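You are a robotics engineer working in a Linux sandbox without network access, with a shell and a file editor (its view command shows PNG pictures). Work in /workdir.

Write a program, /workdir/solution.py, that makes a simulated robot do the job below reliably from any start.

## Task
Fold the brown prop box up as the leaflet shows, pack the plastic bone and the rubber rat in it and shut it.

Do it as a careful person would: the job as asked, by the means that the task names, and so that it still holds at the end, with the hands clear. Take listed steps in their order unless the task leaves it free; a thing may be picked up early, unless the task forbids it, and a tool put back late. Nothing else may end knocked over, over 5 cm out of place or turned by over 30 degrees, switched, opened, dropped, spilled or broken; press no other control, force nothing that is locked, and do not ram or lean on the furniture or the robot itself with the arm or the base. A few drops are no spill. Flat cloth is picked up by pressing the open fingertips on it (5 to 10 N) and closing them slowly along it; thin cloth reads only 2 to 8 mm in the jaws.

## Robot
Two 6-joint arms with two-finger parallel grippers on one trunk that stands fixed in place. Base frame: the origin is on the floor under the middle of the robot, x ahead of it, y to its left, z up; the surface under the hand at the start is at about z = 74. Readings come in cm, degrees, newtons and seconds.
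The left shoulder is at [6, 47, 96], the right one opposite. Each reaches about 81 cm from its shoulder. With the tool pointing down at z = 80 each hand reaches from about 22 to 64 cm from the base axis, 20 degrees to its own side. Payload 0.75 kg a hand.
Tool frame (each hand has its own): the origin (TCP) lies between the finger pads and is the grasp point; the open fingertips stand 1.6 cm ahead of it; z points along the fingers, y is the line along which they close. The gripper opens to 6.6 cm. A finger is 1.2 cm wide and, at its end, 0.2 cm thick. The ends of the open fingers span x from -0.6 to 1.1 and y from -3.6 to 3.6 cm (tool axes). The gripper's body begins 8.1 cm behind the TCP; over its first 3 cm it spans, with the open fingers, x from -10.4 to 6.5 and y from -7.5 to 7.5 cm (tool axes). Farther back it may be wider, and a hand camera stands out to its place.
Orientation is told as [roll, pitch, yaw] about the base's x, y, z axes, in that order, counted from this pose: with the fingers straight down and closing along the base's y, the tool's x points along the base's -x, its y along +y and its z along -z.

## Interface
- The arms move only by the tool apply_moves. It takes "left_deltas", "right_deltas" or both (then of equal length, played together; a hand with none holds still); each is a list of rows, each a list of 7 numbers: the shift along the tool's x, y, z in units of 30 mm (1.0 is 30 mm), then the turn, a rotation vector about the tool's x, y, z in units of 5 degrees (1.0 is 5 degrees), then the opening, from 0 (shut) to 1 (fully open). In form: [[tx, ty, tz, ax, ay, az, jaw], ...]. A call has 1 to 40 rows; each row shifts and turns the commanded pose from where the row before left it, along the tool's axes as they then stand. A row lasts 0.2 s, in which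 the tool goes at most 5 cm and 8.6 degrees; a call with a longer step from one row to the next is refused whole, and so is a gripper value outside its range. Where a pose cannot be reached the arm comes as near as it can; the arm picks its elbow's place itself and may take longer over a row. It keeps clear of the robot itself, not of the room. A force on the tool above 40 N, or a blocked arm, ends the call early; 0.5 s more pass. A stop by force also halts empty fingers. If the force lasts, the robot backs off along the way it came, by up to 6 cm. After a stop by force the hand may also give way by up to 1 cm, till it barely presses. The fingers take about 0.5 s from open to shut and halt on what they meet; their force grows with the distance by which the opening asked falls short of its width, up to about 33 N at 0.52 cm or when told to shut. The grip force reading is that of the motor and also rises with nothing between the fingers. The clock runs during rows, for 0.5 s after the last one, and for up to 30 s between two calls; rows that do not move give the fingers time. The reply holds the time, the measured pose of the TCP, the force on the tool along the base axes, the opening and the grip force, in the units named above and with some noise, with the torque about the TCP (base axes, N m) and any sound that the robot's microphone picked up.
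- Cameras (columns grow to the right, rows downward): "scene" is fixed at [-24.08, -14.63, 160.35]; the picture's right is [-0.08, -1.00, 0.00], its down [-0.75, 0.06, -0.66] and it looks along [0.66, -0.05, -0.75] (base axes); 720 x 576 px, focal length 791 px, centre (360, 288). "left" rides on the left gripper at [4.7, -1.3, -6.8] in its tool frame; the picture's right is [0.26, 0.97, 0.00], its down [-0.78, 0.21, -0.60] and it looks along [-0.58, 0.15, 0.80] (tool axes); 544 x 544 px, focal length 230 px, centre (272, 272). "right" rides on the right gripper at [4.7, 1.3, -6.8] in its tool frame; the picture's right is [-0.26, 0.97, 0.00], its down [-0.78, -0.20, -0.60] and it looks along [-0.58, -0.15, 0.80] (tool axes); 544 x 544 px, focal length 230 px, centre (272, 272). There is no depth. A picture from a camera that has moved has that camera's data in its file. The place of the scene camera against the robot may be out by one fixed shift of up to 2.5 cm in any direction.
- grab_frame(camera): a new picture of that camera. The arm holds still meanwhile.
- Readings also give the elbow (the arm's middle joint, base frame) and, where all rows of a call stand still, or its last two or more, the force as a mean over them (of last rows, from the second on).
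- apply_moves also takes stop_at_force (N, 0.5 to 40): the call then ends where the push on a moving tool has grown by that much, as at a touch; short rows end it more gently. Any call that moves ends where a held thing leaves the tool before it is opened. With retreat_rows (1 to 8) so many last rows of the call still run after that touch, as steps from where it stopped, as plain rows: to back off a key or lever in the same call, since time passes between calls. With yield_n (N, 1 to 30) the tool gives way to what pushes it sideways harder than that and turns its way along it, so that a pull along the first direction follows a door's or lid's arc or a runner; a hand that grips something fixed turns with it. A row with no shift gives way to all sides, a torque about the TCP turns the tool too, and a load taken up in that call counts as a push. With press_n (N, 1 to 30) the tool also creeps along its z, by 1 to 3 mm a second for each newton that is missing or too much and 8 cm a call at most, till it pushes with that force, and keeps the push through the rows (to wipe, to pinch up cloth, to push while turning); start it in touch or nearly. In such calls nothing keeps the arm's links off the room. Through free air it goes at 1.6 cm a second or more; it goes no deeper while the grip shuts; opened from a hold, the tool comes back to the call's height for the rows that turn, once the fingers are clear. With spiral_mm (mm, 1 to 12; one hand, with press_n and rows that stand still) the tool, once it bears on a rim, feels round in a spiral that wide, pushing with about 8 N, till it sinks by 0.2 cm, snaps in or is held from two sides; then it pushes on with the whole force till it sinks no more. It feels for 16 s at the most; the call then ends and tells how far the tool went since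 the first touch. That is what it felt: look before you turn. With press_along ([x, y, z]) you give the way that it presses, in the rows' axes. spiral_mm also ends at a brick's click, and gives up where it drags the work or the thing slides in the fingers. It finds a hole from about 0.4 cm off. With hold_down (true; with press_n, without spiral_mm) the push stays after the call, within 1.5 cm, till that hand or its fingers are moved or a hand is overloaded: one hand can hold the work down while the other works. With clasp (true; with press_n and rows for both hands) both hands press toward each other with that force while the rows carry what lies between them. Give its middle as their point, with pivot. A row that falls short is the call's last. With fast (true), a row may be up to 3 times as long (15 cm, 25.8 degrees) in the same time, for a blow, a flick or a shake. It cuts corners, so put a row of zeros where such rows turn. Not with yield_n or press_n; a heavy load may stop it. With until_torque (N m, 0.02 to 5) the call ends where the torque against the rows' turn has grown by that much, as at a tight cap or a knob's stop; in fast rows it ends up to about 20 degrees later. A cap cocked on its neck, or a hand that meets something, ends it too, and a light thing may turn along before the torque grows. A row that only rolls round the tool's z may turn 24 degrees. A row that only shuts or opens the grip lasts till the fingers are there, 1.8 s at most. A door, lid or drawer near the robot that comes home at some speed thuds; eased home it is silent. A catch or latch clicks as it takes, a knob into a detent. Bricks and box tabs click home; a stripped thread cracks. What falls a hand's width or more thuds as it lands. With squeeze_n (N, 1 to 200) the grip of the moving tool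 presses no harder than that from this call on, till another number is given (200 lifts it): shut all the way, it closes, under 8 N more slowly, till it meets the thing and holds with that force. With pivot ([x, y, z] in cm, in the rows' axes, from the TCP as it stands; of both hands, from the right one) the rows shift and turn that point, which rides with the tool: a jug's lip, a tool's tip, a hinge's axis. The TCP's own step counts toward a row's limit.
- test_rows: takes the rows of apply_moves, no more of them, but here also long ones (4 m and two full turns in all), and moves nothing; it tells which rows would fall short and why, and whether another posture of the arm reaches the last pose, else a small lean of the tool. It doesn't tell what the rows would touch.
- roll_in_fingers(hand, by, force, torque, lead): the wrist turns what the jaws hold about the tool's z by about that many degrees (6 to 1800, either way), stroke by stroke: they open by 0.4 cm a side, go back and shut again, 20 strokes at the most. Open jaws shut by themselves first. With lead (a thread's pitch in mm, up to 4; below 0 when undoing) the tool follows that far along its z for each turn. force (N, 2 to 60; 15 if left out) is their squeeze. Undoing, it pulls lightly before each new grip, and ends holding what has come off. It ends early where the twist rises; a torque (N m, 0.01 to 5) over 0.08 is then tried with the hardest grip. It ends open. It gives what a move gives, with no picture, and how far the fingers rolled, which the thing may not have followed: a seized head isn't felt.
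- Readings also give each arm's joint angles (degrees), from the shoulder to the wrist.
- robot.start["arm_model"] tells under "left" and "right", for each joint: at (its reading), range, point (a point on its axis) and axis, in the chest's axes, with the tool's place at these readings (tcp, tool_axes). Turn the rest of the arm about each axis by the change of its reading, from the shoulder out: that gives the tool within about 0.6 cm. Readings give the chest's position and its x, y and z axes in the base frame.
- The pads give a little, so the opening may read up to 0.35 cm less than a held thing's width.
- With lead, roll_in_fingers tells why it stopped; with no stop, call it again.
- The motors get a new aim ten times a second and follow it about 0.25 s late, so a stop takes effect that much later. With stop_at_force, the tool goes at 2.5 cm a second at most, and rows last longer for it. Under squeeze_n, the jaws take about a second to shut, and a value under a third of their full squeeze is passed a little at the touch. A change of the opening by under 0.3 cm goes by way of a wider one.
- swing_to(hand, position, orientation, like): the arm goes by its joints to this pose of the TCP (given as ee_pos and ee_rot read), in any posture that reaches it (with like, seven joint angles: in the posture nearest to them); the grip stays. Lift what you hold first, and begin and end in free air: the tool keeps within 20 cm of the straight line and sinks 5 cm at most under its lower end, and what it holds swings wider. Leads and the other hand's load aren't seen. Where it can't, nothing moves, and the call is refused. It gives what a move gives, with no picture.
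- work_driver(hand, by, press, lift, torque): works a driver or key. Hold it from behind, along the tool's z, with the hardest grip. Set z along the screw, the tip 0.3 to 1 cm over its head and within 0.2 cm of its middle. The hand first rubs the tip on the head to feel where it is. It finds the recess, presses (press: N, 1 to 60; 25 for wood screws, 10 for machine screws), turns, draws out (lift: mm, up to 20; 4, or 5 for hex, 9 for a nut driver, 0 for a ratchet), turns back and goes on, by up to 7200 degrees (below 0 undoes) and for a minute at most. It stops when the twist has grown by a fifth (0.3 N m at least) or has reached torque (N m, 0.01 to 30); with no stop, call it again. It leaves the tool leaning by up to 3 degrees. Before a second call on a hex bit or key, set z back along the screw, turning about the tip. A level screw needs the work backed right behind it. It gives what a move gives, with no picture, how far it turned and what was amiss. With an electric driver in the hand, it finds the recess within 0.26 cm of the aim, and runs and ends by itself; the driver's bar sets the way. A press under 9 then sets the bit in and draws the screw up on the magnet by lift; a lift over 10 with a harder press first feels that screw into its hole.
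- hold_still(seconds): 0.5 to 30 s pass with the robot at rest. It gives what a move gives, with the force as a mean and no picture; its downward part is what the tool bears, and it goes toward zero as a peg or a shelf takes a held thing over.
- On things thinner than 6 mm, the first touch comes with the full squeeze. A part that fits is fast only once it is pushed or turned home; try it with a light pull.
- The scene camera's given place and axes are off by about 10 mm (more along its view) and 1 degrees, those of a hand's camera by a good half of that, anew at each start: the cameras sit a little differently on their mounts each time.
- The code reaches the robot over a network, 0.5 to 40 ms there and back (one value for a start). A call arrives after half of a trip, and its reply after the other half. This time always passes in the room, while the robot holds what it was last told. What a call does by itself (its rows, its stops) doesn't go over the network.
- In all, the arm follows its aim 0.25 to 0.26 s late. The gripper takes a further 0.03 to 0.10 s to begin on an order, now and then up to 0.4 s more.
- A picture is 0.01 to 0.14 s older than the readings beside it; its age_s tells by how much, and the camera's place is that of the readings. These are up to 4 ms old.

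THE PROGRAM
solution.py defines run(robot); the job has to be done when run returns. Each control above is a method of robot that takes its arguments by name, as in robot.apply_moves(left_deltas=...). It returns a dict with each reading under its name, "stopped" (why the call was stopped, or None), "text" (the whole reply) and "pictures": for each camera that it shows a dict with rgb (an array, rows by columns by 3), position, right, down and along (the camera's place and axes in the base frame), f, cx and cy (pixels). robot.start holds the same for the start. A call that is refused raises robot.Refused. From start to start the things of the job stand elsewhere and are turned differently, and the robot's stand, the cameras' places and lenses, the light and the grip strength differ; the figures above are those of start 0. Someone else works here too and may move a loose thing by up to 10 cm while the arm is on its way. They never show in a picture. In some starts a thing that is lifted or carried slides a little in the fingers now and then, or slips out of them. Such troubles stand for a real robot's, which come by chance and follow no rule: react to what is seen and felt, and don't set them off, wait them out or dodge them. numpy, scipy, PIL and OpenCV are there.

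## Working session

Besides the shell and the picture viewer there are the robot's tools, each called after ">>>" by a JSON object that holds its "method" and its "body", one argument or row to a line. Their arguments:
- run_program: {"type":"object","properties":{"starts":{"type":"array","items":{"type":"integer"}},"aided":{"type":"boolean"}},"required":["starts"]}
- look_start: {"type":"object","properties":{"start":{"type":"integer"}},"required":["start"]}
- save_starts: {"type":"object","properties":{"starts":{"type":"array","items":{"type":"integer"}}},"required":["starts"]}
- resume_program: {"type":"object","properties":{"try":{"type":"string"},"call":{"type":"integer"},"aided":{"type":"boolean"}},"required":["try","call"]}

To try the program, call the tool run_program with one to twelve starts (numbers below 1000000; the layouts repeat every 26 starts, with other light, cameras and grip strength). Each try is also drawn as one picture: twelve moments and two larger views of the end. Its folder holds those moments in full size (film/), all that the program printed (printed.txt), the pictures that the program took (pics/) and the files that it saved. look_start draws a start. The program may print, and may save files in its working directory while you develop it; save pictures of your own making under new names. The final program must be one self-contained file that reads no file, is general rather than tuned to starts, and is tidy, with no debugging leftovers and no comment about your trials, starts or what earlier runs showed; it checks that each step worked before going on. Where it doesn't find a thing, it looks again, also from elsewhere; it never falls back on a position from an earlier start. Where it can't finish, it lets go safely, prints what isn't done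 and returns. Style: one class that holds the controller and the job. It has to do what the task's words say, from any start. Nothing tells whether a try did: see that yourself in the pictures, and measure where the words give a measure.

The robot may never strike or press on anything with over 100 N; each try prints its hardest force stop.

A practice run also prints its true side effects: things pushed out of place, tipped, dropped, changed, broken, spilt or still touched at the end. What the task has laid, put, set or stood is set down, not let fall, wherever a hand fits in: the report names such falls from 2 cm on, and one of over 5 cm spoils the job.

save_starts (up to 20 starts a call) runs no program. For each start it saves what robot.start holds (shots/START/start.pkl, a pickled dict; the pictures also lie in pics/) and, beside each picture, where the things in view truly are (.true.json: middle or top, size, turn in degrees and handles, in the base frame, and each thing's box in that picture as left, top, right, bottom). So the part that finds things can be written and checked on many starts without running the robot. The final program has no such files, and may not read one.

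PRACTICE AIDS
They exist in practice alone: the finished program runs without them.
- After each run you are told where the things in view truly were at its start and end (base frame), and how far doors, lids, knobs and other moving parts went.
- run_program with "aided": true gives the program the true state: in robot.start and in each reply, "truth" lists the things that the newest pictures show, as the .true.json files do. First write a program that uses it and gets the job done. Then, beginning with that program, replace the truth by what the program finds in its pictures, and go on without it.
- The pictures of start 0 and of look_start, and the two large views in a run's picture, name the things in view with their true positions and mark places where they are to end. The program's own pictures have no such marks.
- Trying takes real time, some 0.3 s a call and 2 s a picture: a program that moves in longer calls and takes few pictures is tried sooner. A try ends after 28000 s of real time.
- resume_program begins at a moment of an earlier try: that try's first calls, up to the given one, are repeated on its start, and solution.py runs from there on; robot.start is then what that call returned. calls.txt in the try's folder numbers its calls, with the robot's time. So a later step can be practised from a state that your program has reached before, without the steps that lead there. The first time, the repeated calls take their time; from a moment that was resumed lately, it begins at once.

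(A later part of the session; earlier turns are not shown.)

```bash
cd /workdir; cat fin/c_room.py fin/f_core.py
```

```text
# ---------------------------------------------------------------- seeing the table and the loose things

BONE, RAT = 'plastic bone', 'rubber rat'
ITEM_SHAPES = {BONE: [(x, 0, .8) for x in np.arange(-4, 4.1, .25)] + [(x, y, 1.15) for x in (-5.05, 5.05) for y in (-.85, .85)],
               RAT: [(x, 0, 1.85 - .075 * x * x) for x in np.arange(-3.5, 3.6, .25)]}     # discs: x, y, radius
ITEM_SEEN = .66     # the least likeness that counts as a sighting
PLAN_MIDDLE, PLAN_HALF = vec(45, -10), 65      # the floor plan has one cell per cm


def is_table(view):
    """Where a picture shows the table top or card."""
    warmth = cv2.blur(view.warmth, (5, 5))
    return ((warmth > -.085) & (warmth < .24) & (view.hidden < .1)).astype(np.float32)


def find_item(view, name, middle, half):
    """The best match for a loose thing within `half` of `middle`: its likeness (to 1) and (x, y, yaw)."""
    step, size = .3, 28
    dark = cv2.morphologyEx((view.light < -.75).astype(np.uint8), cv2.MORPH_OPEN, np.ones((3, 3)))
    parts = cv2.connectedComponents(dark)[1]
    own = np.isin(parts, np.r_[parts[[0, -1]].ravel(), parts[:, [0, -1]].ravel()]) & (parts > 0)
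    feature = np.maximum(view.light, -.15) - 2 * view.warmth if name == BONE else np.minimum(-view.light, 1.1) - 2 * view.warmth
    reach = (int(half / step) + size) * step
    feature, shown, ground = (table_grid(view, x.astype(np.float32), middle, reach, step, 1.3) for x in (feature, ~own, is_table(view)))
    cells = np.moveaxis(np.mgrid[-size:size + 1, -size:size + 1], 0, -1) * step
    discs, best = np.array(ITEM_SHAPES[name]), (0, None)
    for yaw in range(0, 180, 6):
        outside = (np.linalg.norm(cells[:, :, None] - discs[:, :2] @ about(2, yaw)[:2, :2].T, axis=-1) - discs[:, 2]).min(-1)
        window, shape = outside < 2, np.clip(.5 - outside / .5, 0, 1)
        shape = window * (shape - shape[window].mean())

        def average(image, kernel):
            return cv2.matchTemplate(image, (kernel / abs(kernel).sum()).astype(np.float32), cv2.TM_CCORR)

        variance = np.maximum(average(feature ** 2, window) - average(feature, window) ** 2, 0) + (.06 if name == BONE else .2) ** 2
        score = average(feature, shape) * abs(shape[window]).mean() / shape[window].std() / np.sqrt(variance)
        score *= (average(shown, outside < .3) > .97) * np.minimum(1, .5 + average(ground, window & (outside > 1)))
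        at = np.unravel_index(score.argmax(), score.shape)
        if score[at] > best[0]:
            best = score[at], vec(*(middle + (vec(*at) + size) * step - reach), yaw)
    return best


def item_points(pose):
    """Points along a loose thing's middle line; it reaches about 2.3 cm from them."""
    return pose[:2] + np.arange(-4, 4.1, 2)[:, None] * polar(pose[2])


def depth_in(mask):
    """Distance to a mask's edge, negative outside it."""
    inside, outside = (cv2.distanceTransform(m.astype(np.uint8), cv2.DIST_L2, 5) for m in (mask, ~mask))
    return inside - outside + .5 - mask


def floor_plan(image, points):
    cells = np.clip(np.rint(points[..., :2] - PLAN_MIDDLE + PLAN_HALF).astype(int), 0, 2 * PLAN_HALF)
    return image[cells[..., 0], cells[..., 1]]


def map_room(views, covered):
    """Two floor plans: how far inside the free table top a place is, and how far from whatever stands on or beside it."""
    def votes(test):
        return sum(table_grid(v, test(v).astype(np.float32), PLAN_MIDDLE, PLAN_HALF, 1) for v in views)

    def tidy(mask, first, then):
        mask = cv2.morphologyEx(mask.astype(np.uint8), first, np.ones((3, 3)))
        return cv2.morphologyEx(mask, then, np.ones((5, 5)))

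    seen, bare, timber = votes(lambda v: v.hidden < .1), votes(is_table), votes(lambda v: cv2.blur(v.warmth, (5, 5)) > .27)
    cells = np.moveaxis(np.indices(seen.shape), 0, -1) + PLAN_MIDDLE - PLAN_HALF
    free = tidy((bare > .5 * seen + .1) | (cKDTree(covered).query(cells)[0] < 2.6), cv2.MORPH_OPEN, cv2.MORPH_CLOSE)
    parts = cv2.connectedComponents(cv2.morphologyEx(free, cv2.MORPH_OPEN, np.ones((5, 5))))[1]
    free = parts == np.bincount(parts[parts > 0]).argmax()
    beside = tidy(~free & (timber > .4 * seen + .1) & (cells[..., 0] > 30), cv2.MORPH_CLOSE, cv2.MORPH_OPEN)
    behind = cv2.morphologyEx((~free & (free.cumsum(0) > 14)).astype(np.uint8), cv2.MORPH_OPEN, np.ones((5, 5)))
    return depth_in(free), depth_in(np.maximum.accumulate(beside | behind) == 0)


# ---------------------------------------------------------------- the controller and the job

class Stuck(Exception):
    """The job cannot go on."""


@dataclass
class Arm:
    q: np.ndarray               # the joint angles wanted
    sent: tuple                 # the pose last commanded
    jaw: float
    tip: tuple
    push: np.ndarray            # the force wanted, in base axes
    direction: np.ndarray       # the way each joint last went, which sets its friction
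    bias: np.ndarray            # the learnt rest of each joint's lag
    bias_variance: np.ndarray


# The estimate: errors of both arms and of the scene camera, the box's x, y, yaw, and all fold angles
STATE = {'left': slice(0, 30), 'right': slice(30, 60), 'scene': slice(60, 66), 'box': slice(66, 69), 'folds': slice(69, 84)}
STATIONS = np.array(list(product(range(30, 55, 2), range(-34, 5, 2), range(-42, 43, 6))), float)
PARKED = {'left': (vec(21, 25, 103), about(2, -90) @ DOWN), 'right': (vec(29, -45, 104), DOWN)}


class BoxJob:
    def __init__(self, robot):
        self.robot, self.reply = robot, robot.start
        self.arms = {h: Arm(read_joints(h, self.reply), read_pose(h, self.reply), self.reply[h + '_grip_width'], tuple(TIP),
                            np.zeros(3), np.zeros(6), np.zeros(6), np.ones(6)) for h in HANDS}
        self.state = np.zeros(84)
        self.state[STATE['box']] = 42, -12, 0
        self.doubt = np.diag(np.r_[ARM_ERROR, ARM_ERROR, [1.6] * 3, [.9] * 3, 12, 12, 25, [.2] * len(NAMES)] ** 2)
        self.colours = {}       # the table's colour as each camera sees it
        self.room = None        # distance to whatever may stand in an arm's way, over the floor plan
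        self.table = None       # distance to the edge of the free table top
        self.items = {}         # (x, y, yaw) of the things still on the table
        self.packed = {}        # (x, y, yaw) in the box frame of those in the box
        self.moves = Counter()  # how often each thing has been moved aside
        self.steps, self.margins = plan_steps(), {}
        self.studied = set()    # the hands whose errors have been measured
        self.fresh = None       # the camera that has seen the box since it was last touched
        self.heard = ''

    # ------------------------------------------------------------ driving the soft arms

    def call(self, control, **arguments):
        self.reply = getattr(self.robot, control)(**arguments)
        self.heard += ' '.join(line for line in self.reply['text'].split('\n') if line.startswith('heard'))
        return self.reply

    def wait(self, seconds):
        self.call('hold_still', seconds=seconds)

    def width(self, hand):
        return self.reply[hand + '_grip_width']

    def next_row(self, hand, share=1.):
        """A row to the aim at which the arm, with its sag and friction, rests where wanted and pushes as wanted."""
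        arm = self.arms[hand]
        tcp, tool, axes, points = forward(hand, arm.q)
        load = gravity_torque(tcp, tool, axes, points)[0] - 6.5
        trail, push = arm.direction * (FRICTION + [0, .1 * load, 0, 0, 0, 0]), share * arm.push
        if push.any():      # friction reads as force too: keep the two together under the robot's force stop
            friction = np.linalg.lstsq(np.hstack([cross(axes, tcp - points) / 100, axes]), trail * STIFFNESS, rcond=None)[0][:3]
            shares = np.arange(1, .6, -.04)
            felt = np.linalg.norm(friction + shares[:, None] * push, axis=1)
            push = push * shares[np.argmax(felt < max(43, felt.min() + 1.5))]
        strain = cross(axes, tcp + tool @ arm.tip - points) / 100 @ push / STIFFNESS
        tcp, tool = forward(hand, arm.q + trail + strain + arm.bias - [0, .39 + .22 * load, .05, 0, 0, 0])[:2]
        position, frame = arm.sent
        shift, spin = frame.T @ (tcp - position), rotvec(frame.T @ tool)
        scale = 1 / max(1, np.linalg.norm(shift) / 4.8, np.linalg.norm(spin) / 8.4)
        arm.sent = position + frame @ shift * scale, frame @ turn(spin * scale)
        return [float(x) for x in (*(shift * scale / 3), *(spin * scale / 5), np.clip(arm.jaw / OPEN, 0, 1))]

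    def play(self, hand, steps, learn=True, retries=2, smooth=False, **options):
        """Go through steps of (joint angles, push, jaw); after a stop, go on from there.  True if all were done."""
        arm, done = self.arms[hand], 0
        for _ in range(retries + 1):
            start = read_joints(hand, self.reply)
            at, run, rows, owner = arm.q if np.linalg.norm(arm.push) > 5 else start, np.zeros(6), [], []
            for i in range(done, len(steps)):
                change = steps[i][0] - at
                going = (change * arm.direction > 0) | (abs(change) > .12)
                direction = np.where(going, np.sign(change), arm.direction)
                run, at = (direction == arm.direction) * run + going * abs(change), np.where(going, steps[i][0], at)
                reverses, arm.direction = (abs(direction - arm.direction) * FRICTION).max() > .9, direction
                if reverses and not smooth:
                    rows.append(self.next_row(hand))
                arm.q, arm.push, arm.jaw = steps[i]
                rows.append(self.next_row(hand))
                owner += [i] * (len(rows) - len(owner))
            rows.append(self.next_row(hand))
            for first in range(0, len(rows), 40):
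                stopped = self.call('apply_moves', **{hand + '_deltas': rows[first:first + 40]}, **options)['stopped']
                if stopped:
                    break
            if not stopped:
                break
            row = re.search(r'row (\d+)', stopped)
            done = owner[min(len(owner) - 1, first + (int(row.group(1)) - 1 if row else 0))]
            self.resume(hand, steps[done][0] - (steps[done - 1][0] if done else start))
        else:
            return False
        lag = arm.q - read_joints(hand, self.reply)
        if 'out of reach' in self.reply['text']:
            self.resume(hand, np.zeros(6))
            return abs(lag).max() < 3
        gripping = self.reply[hand + '_grip_force'] > 8 and self.width(hand) > .1
        if np.linalg.norm(arm.push) < 8 and not gripping and (learn or arm.push.any()):
            noise = vec(.15, .17, .3, .6, .3, .8) ** 2 + arm.push.any() * vec(1.2, .5, .3, 1, .8, .5) ** 2
            variance = arm.bias_variance + .03 * noise
            gain = variance / (variance + noise) * (run > .7)
            arm.bias, arm.bias_variance = arm.bias + gain * np.clip(lag, -2, 2), variance * (1 - gain) + .01
        return True

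    def resume(self, hand, heading):
        """A stop leaves both arms aimed where they stand: take that up, and press again with a hand that holds."""
        for h, arm in self.arms.items():
            arm.sent, arm.bias, arm.bias_variance = read_pose(h, self.reply), np.zeros(6), np.ones(6)
        arm = self.arms[hand]
        arm.q, arm.push, arm.direction = read_joints(hand, self.reply), np.zeros(3), np.zeros(6)
        arm.bias = np.clip(1.25 * heading, -FRICTION, FRICTION)
        for h in HANDS:
            if self.arms[h].push.any():
                self.call('apply_moves', **{h + '_deltas': [self.next_row(h, share) for share in (.3, .6, .8, 1, 1)]})

    def solve(self, hand, way, near=None):
        """Motor angles that truly bring the tool to a pose given in the box frame, or None."""
        goal = way.carried(*self.frame())
        tcp, tool = goal.tcp, goal.R
        for _ in range(2):
            q = joints_for(hand, tcp, tool, near)
            if q is None:
                return None
            real_tcp, real_tool, _ = true_pose(hand, q, self.state[STATE[hand]])
            tcp, tool = tcp + goal.tcp - real_tcp, goal.R @ real_tool.T @ tool
        q = joints_for(hand, tcp, tool, near)
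        return None if q is None or joint_margin(q) < 1 else q

    def in_box(self, way):
        origin, frame = self.frame()
        return way.carried(-frame.T @ origin, frame.T)

    def here(self, hand, measured=False):
        """The hand's pose in the box frame: as wanted, or as read."""
        arm = self.arms[hand]
        tcp, tool, _ = true_pose(hand, read_joints(hand, self.reply) if measured else arm.q, self.state[STATE[hand]])
        return self.in_box(Way(tcp + tool @ arm.tip, tool, arm.jaw, arm.push, tip=arm.tip))

    def move(self, hand, *ways, step=2, **options):
        """Go in straight lines through poses given in the box frame."""
        arm, frame, steps = self.arms[hand], self.frame()[1], []
        arm.tip = ways[0].tip
        last, q = self.here(hand), arm.q
        for way in ways:
            spin, more = rotvec(way.R @ last.R.T), np.subtract(way.push, last.push)
            count = int(np.ceil(max(way.rows, np.linalg.norm(way.p - last.p) / step, np.linalg.norm(spin) / 5,
                                    np.linalg.norm(more) / 4) - 1e-3))
            for t in np.arange(1, count + 1) / count:
                q = self.solve(hand, replace(way, p=last.p + t * (way.p - last.p), R=turn(t * spin) @ last.R), q)
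                if q is None:
                    raise Stuck(f'the {hand} hand cannot reach its work')
                steps.append((q, (frame @ (last.push + t * more)).round(6), last.jaw + t * (way.jaw - last.jaw)))
            last = way
        return self.play(hand, steps, **options)

    # ------------------------------------------------------------ free air

    def arm_margin(self, hand, tcp, tool, jaw=OPEN, reach=57):
        """How far (cm, roughly) any array of poses in the base frame is from the arm's limits and from obstacles."""
        q, elbow, stretch = inverse(hand, tcp, tool)
        corners = tcp[..., None, :] + GRIPPER_CORNERS @ np.swapaxes(tool, -1, -2)
        trunk = np.maximum(corners[..., 0] - 19, corners[..., 2] - 86).min(-1)
        margins = [joint_margin(q) / 4 - 1, (q[..., 4] - 12) / 4, reach - stretch, trunk, (corners[..., 2].min(-1) - TABLE_Z) * 3]
        if self.room is not None:
            balls, radii = hand_balls(tcp, tool, jaw)
            forearm = elbow[..., None, :] + (balls[..., len(GRIPPER) - 1, :] - elbow)[..., None, :] * np.arange(4)[:, None] / 4
            margins += [(floor_plan(self.room, balls) - radii).min(-1), floor_plan(self.room, forearm).min(-1) - 4]
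        return np.min(margins, 0), q

    def card_points(self):
        """Points all over the box as it now stands, in the base frame."""
        origin, frame = self.frame()
        return origin + box_points(self.state[STATE['folds']]) @ frame.T

    def air_margin(self, hand, poses, jaw):
        """The margin of poses (TCP, axes) that are to touch nothing: not the box, the things or the other hand."""
        tcp, tool = (np.array(x) for x in zip(*poses))
        balls, radii = hand_balls(tcp, tool, jaw)
        card = self.card_points()
        other = HANDS[hand == 'left']
        other_balls, other_radii = hand_balls(*forward(other, self.arms[other].q)[:2], self.arms[other].jaw)
        margins = [self.arm_margin(hand, tcp, tool, jaw, 60)[0] + 2,
                   (balls[..., 2] - radii).min(-1) - TABLE_Z - 3.5,
                   (np.linalg.norm(balls[:, :, None] - other_balls, axis=-1) - radii[:, None] - other_radii).min((1, 2)) - 2,
                   (cKDTree(card).query(balls)[0] - radii).min(-1) - 1]
        return np.min(margins, 0)

    def swing(self, hand, goal, jaw, **options):
        """Go to joint angles by the route that keeps best clear: direct, higher up, or drawn back."""
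        arm = self.arms[hand]

        def detour(q, lift, pull):
            tcp, tool = forward(hand, q)[:2]
            return joints_for(hand, tcp + lift * UP - pull * unit((tcp - SHOULDER[hand]) * [1, 1, 0]), tool, q)

        def spread(route):
            stops, path = [arm.q, *route, goal], []
            for a, b in zip(stops, stops[1:]):
                (p0, r0), (p1, r1) = forward(hand, a)[:2], forward(hand, b)[:2]
                count = 1 + int(max(abs(b - a).max() / 6, np.linalg.norm(p1 - p0) / 3.5, np.linalg.norm(rotvec(r0.T @ r1)) / 6.5))
                path += [a + (b - a) * t for t in np.arange(1, count + 1) / count]
            return path

        home = joints_for(hand, *PARKED[hand])
        detours = [[]] + [[detour(arm.q, *d), detour(goal, *d)] for d in ((6, 0), (13, 3), (6, 10), (13, 18))]
        detours += [[detour(arm.q, 8, 4), home, detour(goal, 8, 4)], [home]]
        ends = min(1, self.air_margin(hand, [forward(hand, q)[:2] for q in (arm.q, goal)], jaw).min() - .3)
        best = -np.inf, None
        for route in detours:
            if best[0] < ends and all(q is not None for q in route):
                path = spread(route)
                margin = self.air_margin(hand, [forward(hand, q)[:2] for q in path], jaw).min()
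                if margin > best[0] + .2:
                    best = margin, path
        return self.play(hand, [(q, np.zeros(3), jaw) for q in best[1]], smooth=True, **options)

    def travel(self, hand, way, **options):
        goal = self.solve(hand, way)
        if goal is None:
            raise Stuck(f'the {hand} hand cannot reach its work')
        self.arms[hand].tip = way.tip
        return self.swing(hand, goal, way.jaw, **options)

    def park(self, hand):
        goal = joints_for(hand, *PARKED[hand])
        if abs(goal - self.arms[hand].q).max() > 3:
            self.swing(hand, goal, OPEN)

    def draw_back(self, hand):
        """From the start pose: straight back towards the trunk before anything else."""
        tcp, tool = forward(hand, self.arms[hand].q)[:2]
        back = vec(min(tcp[0], PARKED[hand][0][0] + 4), tcp[1], max(tcp[2], 101))
        for position, axes in ((back, tool), (back, PARKED[hand][1])):
            self.move(hand, self.in_box(Way(position, axes, tip=(0, 0, 0))), step=3.5, smooth=True)
        self.park(hand)

    # ------------------------------------------------------------ keeping track of the box

    def frame(self):
        return box_frame(self.state[STATE['box']])

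    def angle(self, name):
        return self.state[STATE['folds']][INDEX[name]]

    def spread(self, part):
        return np.sqrt(np.diag(self.doubt)[STATE[part]])

    def disturbed(self, shift=1.2, spin=3.):
        """The box has been touched: it may have slid, and its creases may have crept."""
        folds, self.fresh = self.state[STATE['folds']], None
        self.doubt[66:, 66:] += np.diag(np.r_[shift, shift, spin, np.where(folds > 3, 1.2, .15)] ** 2)

    def expect(self, name, angle, spread):
        i = STATE['folds'].start + INDEX[name]
        self.state[i], self.doubt[i], self.doubt[:, i] = angle, 0, 0
        self.doubt[i, i] = spread ** 2

    def shoot(self, camera):
        picture = self.robot.grab_frame(camera=camera)['pictures'][camera]
        return camera, picture, None if camera == 'scene' else read_joints(camera, self.reply)

    def camera(self, name, picture, q):
        """A camera's true axes (rows) and place in the base frame, and how they depend on the estimate."""
        error = self.state[STATE[name]]
        axes, eye = np.array([picture[k] for k in ('right', 'down', 'along')], float).T, np.array(picture['position'], float)
        if name == 'scene':
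            axes, eye, jacobian = turn(error[3:]) @ axes, eye + error[:3], np.eye(6)
        else:
            read_tcp, read_tool = forward(name, q)[:2]
            tcp, tool, jacobian = true_pose(name, q, error)
            axes, eye = tool @ turn(error[9:12]) @ read_tool.T @ axes, tcp + tool @ (read_tool.T @ (eye - read_tcp) + error[6:9])
            jacobian[:3] += np.radians(cross(jacobian[3:].T, eye - tcp).T)
            jacobian[:3, 6:9] = jacobian[3:, 9:12] = tool
        u, _, vt = np.linalg.svd(axes)
        return (u @ vt).T, eye, jacobian

    def view(self, shot):
        """A shot, prepared, with its camera in the base frame but heights counted from the table."""
        name, picture, _ = shot
        axes, eye, _ = self.camera(*shot)
        view = prepare(picture, self.colours.get(name, np.zeros(3)))
        view.axes, view.eye = axes, eye - TABLE_Z * UP
        if name not in self.colours:
            rays = view.rays(np.moveaxis(np.indices(view.tint.shape)[::-1], 0, -1))
            ground = view.eye[:2] - rays[..., :2] * view.eye[2] / np.minimum(rays[..., 2:], -.01)
            where = (ground[..., 0] > 28) & (np.linalg.norm(ground - self.state[STATE['box']][:2] + [0, 6], axis=-1) < 28)
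            colour = table_colour(picture['rgb'], where) if where.sum() > 5000 else None
            if colour is None:
                return None
            self.colours[name] = colour
            return self.view(shot)
        return view

    def interpret(self, shot, view, doubt):
        """Fit the box to a shot: the share and number of outline points matched, and the corrected estimate."""
        axes, eye, jacobian = self.camera(*shot)
        state, folds = self.state.copy(), self.state[STATE['folds']].copy()

        def from_box():
            origin, frame = box_frame(state[STATE['box']])
            view.axes, view.eye = axes @ frame, frame.T @ (eye - origin)
            return origin, frame

        origin, frame = from_box()
        shift, _, spin = np.sqrt(np.diag(doubt)[STATE['box']])
        if shift > 3.5:
            found = search_box(view, folds, min(2.5 * shift, 32), min(3 * spin, 72))
            state[STATE['box']] += *(frame[:2, :2] @ found[:2]), found[2]
            origin, frame = from_box()
        link = np.zeros((6 + len(NAMES), len(state)))
        link[:6, STATE[shot[0]]], link[6:, STATE['folds']] = jacobian, np.eye(len(NAMES))
        link[[0, 1, 5], [66, 67, 68]], link[:3, 68] = -1, -np.radians(cross(UP, eye - origin))
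        link[:6] = np.kron(np.eye(2), frame.T) @ link[:6]
        prior = link @ doubt @ link.T + np.diag(np.r_[[.05] * 3, [.1] * 3, [.3] * len(NAMES)] ** 2)
        change, left, hits, share = self.fit(view, folds, prior)
        gain = doubt @ link.T @ np.linalg.inv(prior)
        doubt = doubt - gain @ (prior - left) @ gain.T
        return share, hits, state + gain @ change, (doubt + doubt.T) / 2

    fit = staticmethod(fit_box)

    def update(self, shot, roaming=True):
        """Correct the estimate by a shot; if it fits badly, allow that the box has been moved.  False if nothing fits."""
        known, view = shot[0] in self.colours, self.view(shot)
        if view is None:
            return False
        share, hits, state, doubt = self.interpret(shot, view, self.doubt)
        if roaming and share < .85:
            folds = np.where(self.state[STATE['folds']] > 20, 5, 0)
            moved = self.interpret(shot, view, self.doubt + np.diag(np.r_[np.zeros(66), 5, 5, 9, folds] ** 2))
            if moved[0] > max(share + .1, .8) and moved[1] > hits:
                share, hits, state, doubt = moved
        if hits < 35 or share < .7:
            if not known:
                del self.colours[shot[0]]
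            return False
        self.state, self.doubt, self.fresh = state, doubt, shot[0]
        return True

    def look(self, camera, **options):
        return self.update(self.shoot(camera), **options)
```

```bash
cd /workdir; cat fin/g_plan.py fin/j_run.py fin/z_dev.py fin/x1.py fin/x2.py
```

```text
    # ------------------------------------------------------------ looking about

    def role_margins(self, role, poses, obstacles=None):
        """The margin of each of a role's options (columns) with its work at each of some poses (rows)."""
        origin, frame = box_frame(poses)
        tcp, tool = origin[:, None] + role.tcps @ np.swapaxes(frame, 1, 2), frame[:, None] @ role.tools
        margin = self.arm_margin(role.hand, tcp, tool, role.ways[0].jaw, role.reach)[0]
        if obstacles:
            centres, radii = hand_balls(tcp, tool, role.ways[0].jaw)
            margin = np.minimum(margin, 1 + 2 * (obstacles.query(centres, distance_upper_bound=7)[0] - radii).min(-1))
        return np.minimum.reduceat(margin, role.starts, 1)

    def in_the_clear(self, hand, ways):
        """Those of some poses in the box frame that the hand can take in free air, with their margins."""
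        goals = [way.carried(*self.frame()) for way in ways]
        return self.air_margin(hand, [(goal.tcp, goal.R) for goal in goals], OPEN) - 1.5

    def overviews(self, hand, target, heights):
        """Poses from which a hand's camera sees a point of the box frame well, with the joint angles for them."""
        ways = []
        for (azimuth, tilt), yaw, height in product([(0, 0), *product(range(0, 360, 60), (20, 38))], range(0, 360, 30), heights):
            tool = aim(lean(azimuth, tilt), vec(*polar(yaw), 0))
            sight = tool @ vec(-.4, 0, .9)
            if sight[2] < -.6:
                ways.append(Way(vec(*target, 0) + sight * (height + 8) / sight[2] - tool @ vec(4.5, 0, -8.4), tool))
        margins = self.in_the_clear(hand, ways)
        found = [(way, self.solve(hand, way)) for way, margin in zip(ways, margins) if margin > min(1.5, margins.max() - 1)]
        return [(way, q) for way, q in found if q is not None]

    def study(self, hand, count):
        """Look at the box from very different postures, which shows where the hand truly is against its readings."""
        self.studied.add(hand)
        self.park(HANDS[hand == 'left'])
        targets = ((0, 0), (0, -16)) if hand == 'right' else ((0, 4), (0, 12))
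        postures = np.array([q for target in targets for _, q in self.overviews(hand, target, (9, 14))])
        if not len(postures):
            return
        chosen, weight = [self.arms[hand].q], vec(1, 1, 1, 1.5, 1.5, .5)
        for _ in range(count):
            chosen.append(postures[np.linalg.norm((postures[:, None] - chosen) * weight, axis=-1).min(1).argmax()])
        for q in sorted(chosen[1:], key=lambda q: q[5] * (1 if chosen[0][5] < 0 else -1)):
            self.swing(hand, q, OPEN)
            self.look(hand)

    def locate(self, hand, outlooks):
        """Look at the box from the first of these poses that is in the clear; if that fails, from elsewhere."""
        margins = self.in_the_clear(hand, outlooks)
        way = outlooks[np.argmax(margins > min(0, margins.max() - .1))]
        here = self.here(hand)
        if self.fresh == hand and np.linalg.norm(here.tcp - way.tcp) < 2.5 and np.linalg.norm(rotvec(here.R.T @ way.R)) < 10:
            return
        self.travel(hand, replace(way, jaw=OPEN))
        if not self.look(hand):
            self.find_box(hand)
            self.travel(hand, replace(way, jaw=OPEN))
            self.look(hand)

    def find_box(self, hand):
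        for height in (15, 21, 26):
            postures = [q for _, q in self.overviews(hand, (0, -2), (height,))]
            for sign in (1, -1) if postures else ():
                self.swing(hand, min(postures, key=lambda q: abs(q[5] + 60 * sign) + abs(q[3]) + abs(q[4] - 80)), OPEN)
                if self.look(hand):
                    return
        if not self.look('scene'):
            raise Stuck('the box cannot be made out')

    def survey(self):
        """Find the box, the two things and the free part of the table."""
        for hand in ('right', 'left'):
            self.draw_back(hand)
        shots = [self.shoot('scene')]
        found = self.update(shots[0])
        for x, y, tilt, flip in ((37, -42, -25, 1), (39, -25, 0, 1), (40, -12, 20, 1), (40, -4, 42, 1), (37, -8, 32, -1)):
            self.swing('right', joints_for('right', vec(x, y, 104), aim(lean(90, tilt), vec(-flip, 0, 0))), OPEN)
            shots.append(self.shoot('right'))
            found |= self.update(shots[-1])
        if not found:
            self.find_box('right')
        views = [self.view(shot) for shot in shots if shot[0] in self.colours]
        sightings = {name: max((find_item(v, name, vec(48, 2), 30) for v in views), key=lambda x: x[0]) for name in (RAT, BONE)}
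        self.items = {name: pose for name, (score, pose) in sightings.items() if score > ITEM_SEEN}
        self.table, self.room = map_room(views, np.vstack([self.card_points()[:, :2], *map(item_points, self.items.values())]))
        for name in sightings.keys() - self.items.keys():
            self.find_thing(name)

    # ------------------------------------------------------------ where the box should lie

    def place_margin(self, step, poses):
        """How well the box lies on the table at some poses, as far as a step needs."""
        origin, frame = box_frame(poses)
        support, card = (origin[:, None, :2] + points[:, :2] @ np.swapaxes(frame[:, :2, :2], 1, 2) for points in (step.support, step.outline))
        return np.min([2 * floor_plan(self.table, support).min(1), floor_plan(self.table, card).min(1) + 9,
                       floor_plan(self.room, card).min(1) - 1.5, card[..., 1].min(1) + 62,
                       (card[..., 0] - np.where(step.outline[:, 2] > 1, 21, 17)).min(1)], 0)

    def step_margin(self, step, poses):
        margin = self.place_margin(step, poses)
        for role in step.roles:
            hopeful = np.flatnonzero(margin > -4)
            for part in np.array_split(hopeful, len(hopeful) // 400 + 1) if len(hopeful) else ():
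                margin[part] = np.minimum(margin[part], self.role_margins(role, poses[part]).max(1))
        return margin

    @staticmethod
    def item_gap(zone, poses, points):
        """The gap between a zone in the box frame, at some poses, and a thing along `points`."""
        local = (points - poses[..., None, :2]) @ about(2, poses[..., 2])[..., :2, :2]
        return zone.query(local, distance_upper_bound=12)[0].min(-1) - 2.3

    def route(self, name):
        """Where the box should lie for this step and each later one: well within reach, with few moves."""
        names = list(self.steps)[list(self.steps).index(name):]
        poses, values, value = np.vstack([self.state[STATE['box']], STATIONS]), [], np.zeros(1)
        for step in map(self.steps.get, names[::-1]):
            if step not in self.margins:
                self.margins[step] = self.step_margin(step, STATIONS)
            margin = np.r_[self.step_margin(step, poses[:1]), self.margins[step]]
            cost = .12 * np.maximum(3 - margin, 0) ** 2 + 2 * np.maximum(.3 - margin, 0)
            for item in self.items.values():
                cost += .3 * (self.item_gap(step.zone, poses, item_points(item)) < 1.5)
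            value = cost + np.minimum(value, value.min() + 1.3)
            values.insert(0, value)
        chosen = [0]
        for value in values:
            effort = abs(poses - poses[chosen[-1]]) @ [.01, .01, .02]
            chosen.append(np.argmin(value + effort + (effort > 0)))
        return dict(zip(names, poses[chosen[1:]]))

    def choose(self, name):
        """The best means for each role of a step, with the box where it is."""
        pose = self.state[STATE['box']][None]
        return [role.means[np.argmax(np.minimum(self.role_margins(role, pose)[0], 2.5) + role.merits)] for role in self.steps[name].roles]

    def arrange(self, name, outlooks):
        """Bring the box to where a step can be done, clear the way and have a close look; gives the means for the step."""
        step = self.steps[name]
        hand = step.roles[0].hand
        for attempt in range(6):
            route = self.route(name)
            if self.clear_way(route):
                continue
            if attempt < 5 and (route[name] != self.state[STATE['box']]).any():
                self.drag(route[name])
                continue
            if hand not in self.studied:
                self.study(hand, 7)
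            self.park(HANDS[hand == 'left'])
            before = self.state[STATE['box']].copy()
            self.locate(hand, outlooks(*self.choose(name)))
            if abs(self.state[STATE['box']] - before) @ [1, 1, .3] < 1.5:
                break
        if self.step_margin(step, self.state[STATE['box']][None])[0] < -2:
            raise Stuck(f'there is no room to fold the {name}')
        return self.choose(name)

    def drag_path(self, goal):
        """Poses from here to a goal; a card turns easily only while it slides, so a long turn goes round in circles."""
        start = self.state[STATE['box']]
        change = goal - start
        laps = np.ceil(max(0, abs(change[2]) / 2.5 - np.linalg.norm(change[:2])) / 8)
        t = np.linspace(0, 1, 8 + 12 * int(laps))[:, None]
        return start + t * change + 1.3 * np.hstack([1 - cos(360 * laps * t), sin(360 * laps * t), 0 * t])

    def drag(self, goal):
        """Slide the box over the table with both open fingertips pressed on it."""
        self.park('left')
        obstacles = cKDTree(np.vstack([raised_card(self.state[STATE['folds']])]
                                      + [np.c_[item_points(pose), [2] * 5] for pose in self.packed.values()]))
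        points = [(0, 0), (0, -4.5), (0, 5)] + [(0, -21)] * bool(self.angle('back wall') < 8)
        options = []
        for point, yaw, slant in product(points, range(0, 360, 30), (-28, -14, 0, 14, 28)):
            way = Way(vec(*point, .2), about(2, yaw) @ about(1, slant) @ DOWN, tip=(.25 + .85 * np.sign(slant), 0, 1.68))
            if clearance(way, obstacles) > .6:
                options.append((way, [way, way.raised(9)], -.02 * abs(slant) - .02 * abs(point[1])))
        role = Role('right', options)
        path = self.drag_path(goal)
        origin, frame = box_frame(path)
        support = floor_plan(self.table, origin[:, None] + np.array([way.p for way in role.means]) @ np.swapaxes(frame, 1, 2)) - 4
        way = role.means[np.argmax(np.minimum(self.role_margins(role, path), support).min(0).clip(None, 3) + role.merits)]
        self.locate('right', [way.raised(9)])
        way = replace(way, push=-14 * UP)
        self.touch_down('right', way)
        self.move('right', *(self.in_box(way.carried(*box_frame(pose))) for pose in self.drag_path(goal)), step=1.2, smooth=True)
        self.state[STATE['box']] = goal
        self.lift_off('right', 9)
        self.disturbed(1.5, 7)
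        self.locate('right', [way.raised(9)])

    def touch_down(self, hand, way):
        """Come down on the card and press as `way` says."""
        self.move(hand, way.raised(1))
        self.move(hand, replace(way, push=-3 * UP, rows=3), replace(way, rows=4))

    def lift_off(self, hand, height=10):
        way = self.here(hand)
        self.move(hand, way.raised(0, rows=4), way.raised(1.3, rows=3), way.raised(height), learn=False)

    # ------------------------------------------------------------ the job

    def stages(self):
        yield 'finding the things', self.survey
        yield 'measuring the right hand', partial(self.study, 'right', 7)
        for name in ('left side', 'right side'):
            yield f'raising the {name}', partial(self.crease, name, 81, 76, WALL_BENDING, 10)
        for name in ('left front ear', 'right front ear', 'left back ear', 'right back ear'):
            yield f'turning the {name} in', partial(self.turn_ear, name)
        yield 'creasing the top of the front wall', self.bend_wall_top
        yield 'locking the front wall', self.roll_front_wall
        for name in ('left lid wing', 'right lid wing'):
            yield f'raising the {name}', partial(self.crease, name, 90, 84, WING_BENDING, 11)
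        yield 'creasing the lid flap', partial(self.crease, 'lid flap', 56, 50, WING_BENDING[:3], 11)
        yield 'raising the back wall', self.raise_back_wall
        for name in (RAT, BONE):
            yield f'packing the {name}', partial(self.pack, name)
        yield 'shutting the lid', self.shut

    def let_go(self):
        """Stop pressing, set down whatever is held, and take both hands clear."""
        for hand in HANDS:
            way = self.here(hand, measured=True)
            with suppress(Stuck, self.robot.Refused):
                if way.p[2] < 12:
                    wide = min(OPEN, self.width(hand) + 1.5)
                    self.move(hand, way.raised(0, rows=3), way.raised(.3, jaw=wide, rows=3), way.raised(12 - way.p[2], jaw=wide), learn=False)
        for hand in HANDS:
            with suppress(self.robot.Refused):
                self.park(hand)


# ================================================================ development only
import pickle, time, os, traceback
cv2.setNumThreads(1)
np.set_printoptions(precision=2, suppress=True, linewidth=200)
STD=('clock','ee_pos','ee_rot','force','torque','grip_width','grip_force','joint angles','elbow','chest position','chest axes','mean force')
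def V(v,d=1): return '('+','.join(f'{x+0:.{d}f}' for x in np.round(v,d)+0.)+')'
def short(n): return ''.join(w[0] for w in n.split())
class Dev(BoxJob):
    def __init__(s,robot):
        super().__init__(robot); s.out=open('log.txt','w'); s.calls=0; s.T={}; s.shots=[]; s.verbose=0; s.told={}; s.note(robot.start); s.t0=time.time()
    def say(s,*a): print(f'#{s.calls}',*a,file=s.out,flush=True)
    def note(s,r):
        for t in r.get('truth',[]): s.T[t['name'].replace('brown prop box ','')]=t
    def call(s,control,**k):
        r=super().call(control,**k); s.calls+=1; s.note(r)
        extra=[l for l in r['text'].split('\n') if l.split(':')[0].replace('left_','').replace('right_','') not in STD and 'allow a turn' not in l and 'stops so far' not in l]
        extra=' '.join(extra).replace('stopped: ','').replace('the force on the tool passed its limit','F').replace(' hand','').replace('out of reach, approached as far as the arm can','OUT').split('(the readings')[0].split('; the commanded')[0]
        if extra: s.say('  !',extra[:130],*[V(s.here(h,True).p) for h in HANDS if h+'_deltas' in k])
        return r
    def shoot(s,camera):
        r=s.robot.grab_frame(camera=camera); s.calls+=1; s.note(r); s.seen=[t['name'].replace('brown prop box ','') for t in r.get('truth',[])]
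        shot=(camera,r['pictures'][camera],None if camera=='scene' else read_joints(camera,s.reply)); s.shot_no=s.calls
        pic={k:v for k,v in shot[1].items() if k!='rgb'}; pic['rgb']=cv2.imencode('.png',shot[1]['rgb'])[1]
        pickle.dump(dict(shot=(camera,pic,shot[2]),state=s.state.copy(),doubt=s.doubt.astype(np.float64),colours=dict(s.colours),T=dict(s.T),items=dict(s.items)),open(f'shot{s.calls:03d}.pkl','wb'))
        return shot
    def fit(s,view,folds,prior):
        r=fit_box(view,folds,prior); s.fits.append(r); s.scanned=np.flatnonzero(np.diag(prior)[6:]>16); return r
    def errors(s):
        b=s.T.get('brown prop box'); f=s.state[STATE['folds']]; sd=s.spread('folds'); x=s.state[STATE['box']]
        e='' if not b else 'e'+V([*(x[:2]-b['centre'][:2]),wrap(x[2]-b['yaw']-180)])
        tr=lambda n:s.T[n]['now'] if n in s.T else np.nan
        return V(x,0)+e+' '+' '.join(f"{short(n)}={f[i]:.0f}~{sd[i]:.0f}"+(f'/{tr(n):.0f}' if n in s.T else '') for i,n in enumerate(NAMES) if i in s.scanned or abs(f[i]-tr(n))>5)
    def update(s,shot,**k):
        s.scanned=[]; s.fits=[]; ok=super().update(shot,**k)
        s.say('  look',shot[0][0],'ok' if ok else 'BAD',*[f'{r[2]}:{r[3]:.2f}' for r in s.fits],s.errors()); return ok
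    def sight(s,name,shot,middle,half):
        ok=super().sight(name,shot,middle,half); t=s.T.get(name)
        s.say('  sight',name,ok,V(s.items[name]) if ok else '',V([*(s.items[name][:2]-t['centre'][:2]),wrap(s.items[name][2]-t['yaw'],180)]) if ok and t else ''); return ok
    def drag(s,goal): s.say(' drag',V(s.state[66:69],0),'->',V(goal,0)); super().drag(goal)
    def stroke(s,f,a,sq,**k): s.say(f' stroke {a:.0f} sq{sq:.0f}',V(f.along[:2],0),f.slant,f.corner); return super().stroke(f,a,sq,**k)
    def overbend(s,f,a,*k): s.say(f' overbend {a:.0f}'); return super().overbend(f,a,*k)
    def plan_carry(s,name,*a,**k):
        r=super().plan_carry(name,*a,**k); s.say(' carry',name,f'{r[0]:.1f}',r[1],*([V(r[2],0),V(r[3][0].R[:,2])] if r[1] else [])); return r
    def move(s,hand,*ways,**k):
        r=super().move(hand,*ways,**k)
        if s.verbose:
            p=s.here(hand,True).p; s.say('   ',hand[0],V(p),'e'+V(p-ways[-1].p),f'w{s.width(hand):.1f}','F'+V(s.frame()[1].T@s.reply[hand+'_force'],0),s.spy())
        return r
    def spy(s):
        if not s.T or s.verbose<2: return ''
        s.note(s.robot.grab_frame(camera='scene')); s.calls+=1; now={short(n):round(s.T[n]['now']) for n in NAMES if n in s.T and 'now' in s.T[n]}; b=s.T['brown prop box']; x=s.state[66:69]
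        o=' '.join(f'{k}={v}' for k,v in now.items() if abs(v-s.told.get(k,0))>2); s.told.update({k:v for k,v in now.items() if abs(v-s.told.get(k,0))>2})
        return o+' B'+V([*((b['centre'][:2]-x[:2])@s.frame()[1][:2,:2]),wrap(b['yaw']+180-x[2])])
    def store(s):
        d={k:v for k,v in s.__dict__.items() if k not in('robot','reply','out','steps','margins','fits','last_fit','verbose')}; d['arms']={h:vars(a) for h,a in s.arms.items()}
        pickle.dump(d,open(f'state{s.calls}.pkl','wb'))
    def load(s,f):
        s.__dict__.update(pickle.load(open(f,'rb'))); s.arms={h:Arm(**a) for h,a in s.arms.items()}
    def go(s,first=0,last=99,verbose={}):
        try:
            for i,(title,work) in enumerate(s.stages()):
                if first<=i<=last:
                    s.verbose=verbose.get(i,0); s.say(f'== {i} {title} t={s.reply["clock"]:.0f} real={time.time()-s.t0:.0f}'); s.store(); work()
            s.say('== DONE'); s.store()
        except Exception as e: s.say('== FAIL',e if isinstance(e,Stuck) else traceback.format_exc()[-900:])
        s.verbose=0
        if last==99: s.let_go()
        s.say('== END',f't={s.reply["clock"]:.0f} real={time.time()-s.t0:.0f}')
def run(robot):
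    s=Dev(robot)
    try:
        s.draw_back('right'); s.draw_back('left'); s.look('scene')
        for x,y,tilt,flip in((37,-42,-25,1),(39,-25,0,1),(40,-12,20,1),(40,-4,42,1),(37,-8,32,-1)):
            R=aim(lean(90,tilt),vec(-flip,0,0)); q=joints_for('right',vec(x,y,104),R)
            s.say(q); s.swing('right',q,OPEN); s.look('right')
        s.park('right'); s.store()
    except Exception: s.say(traceback.format_exc())
def run(robot):
    Dev(robot).go(0,7)
```

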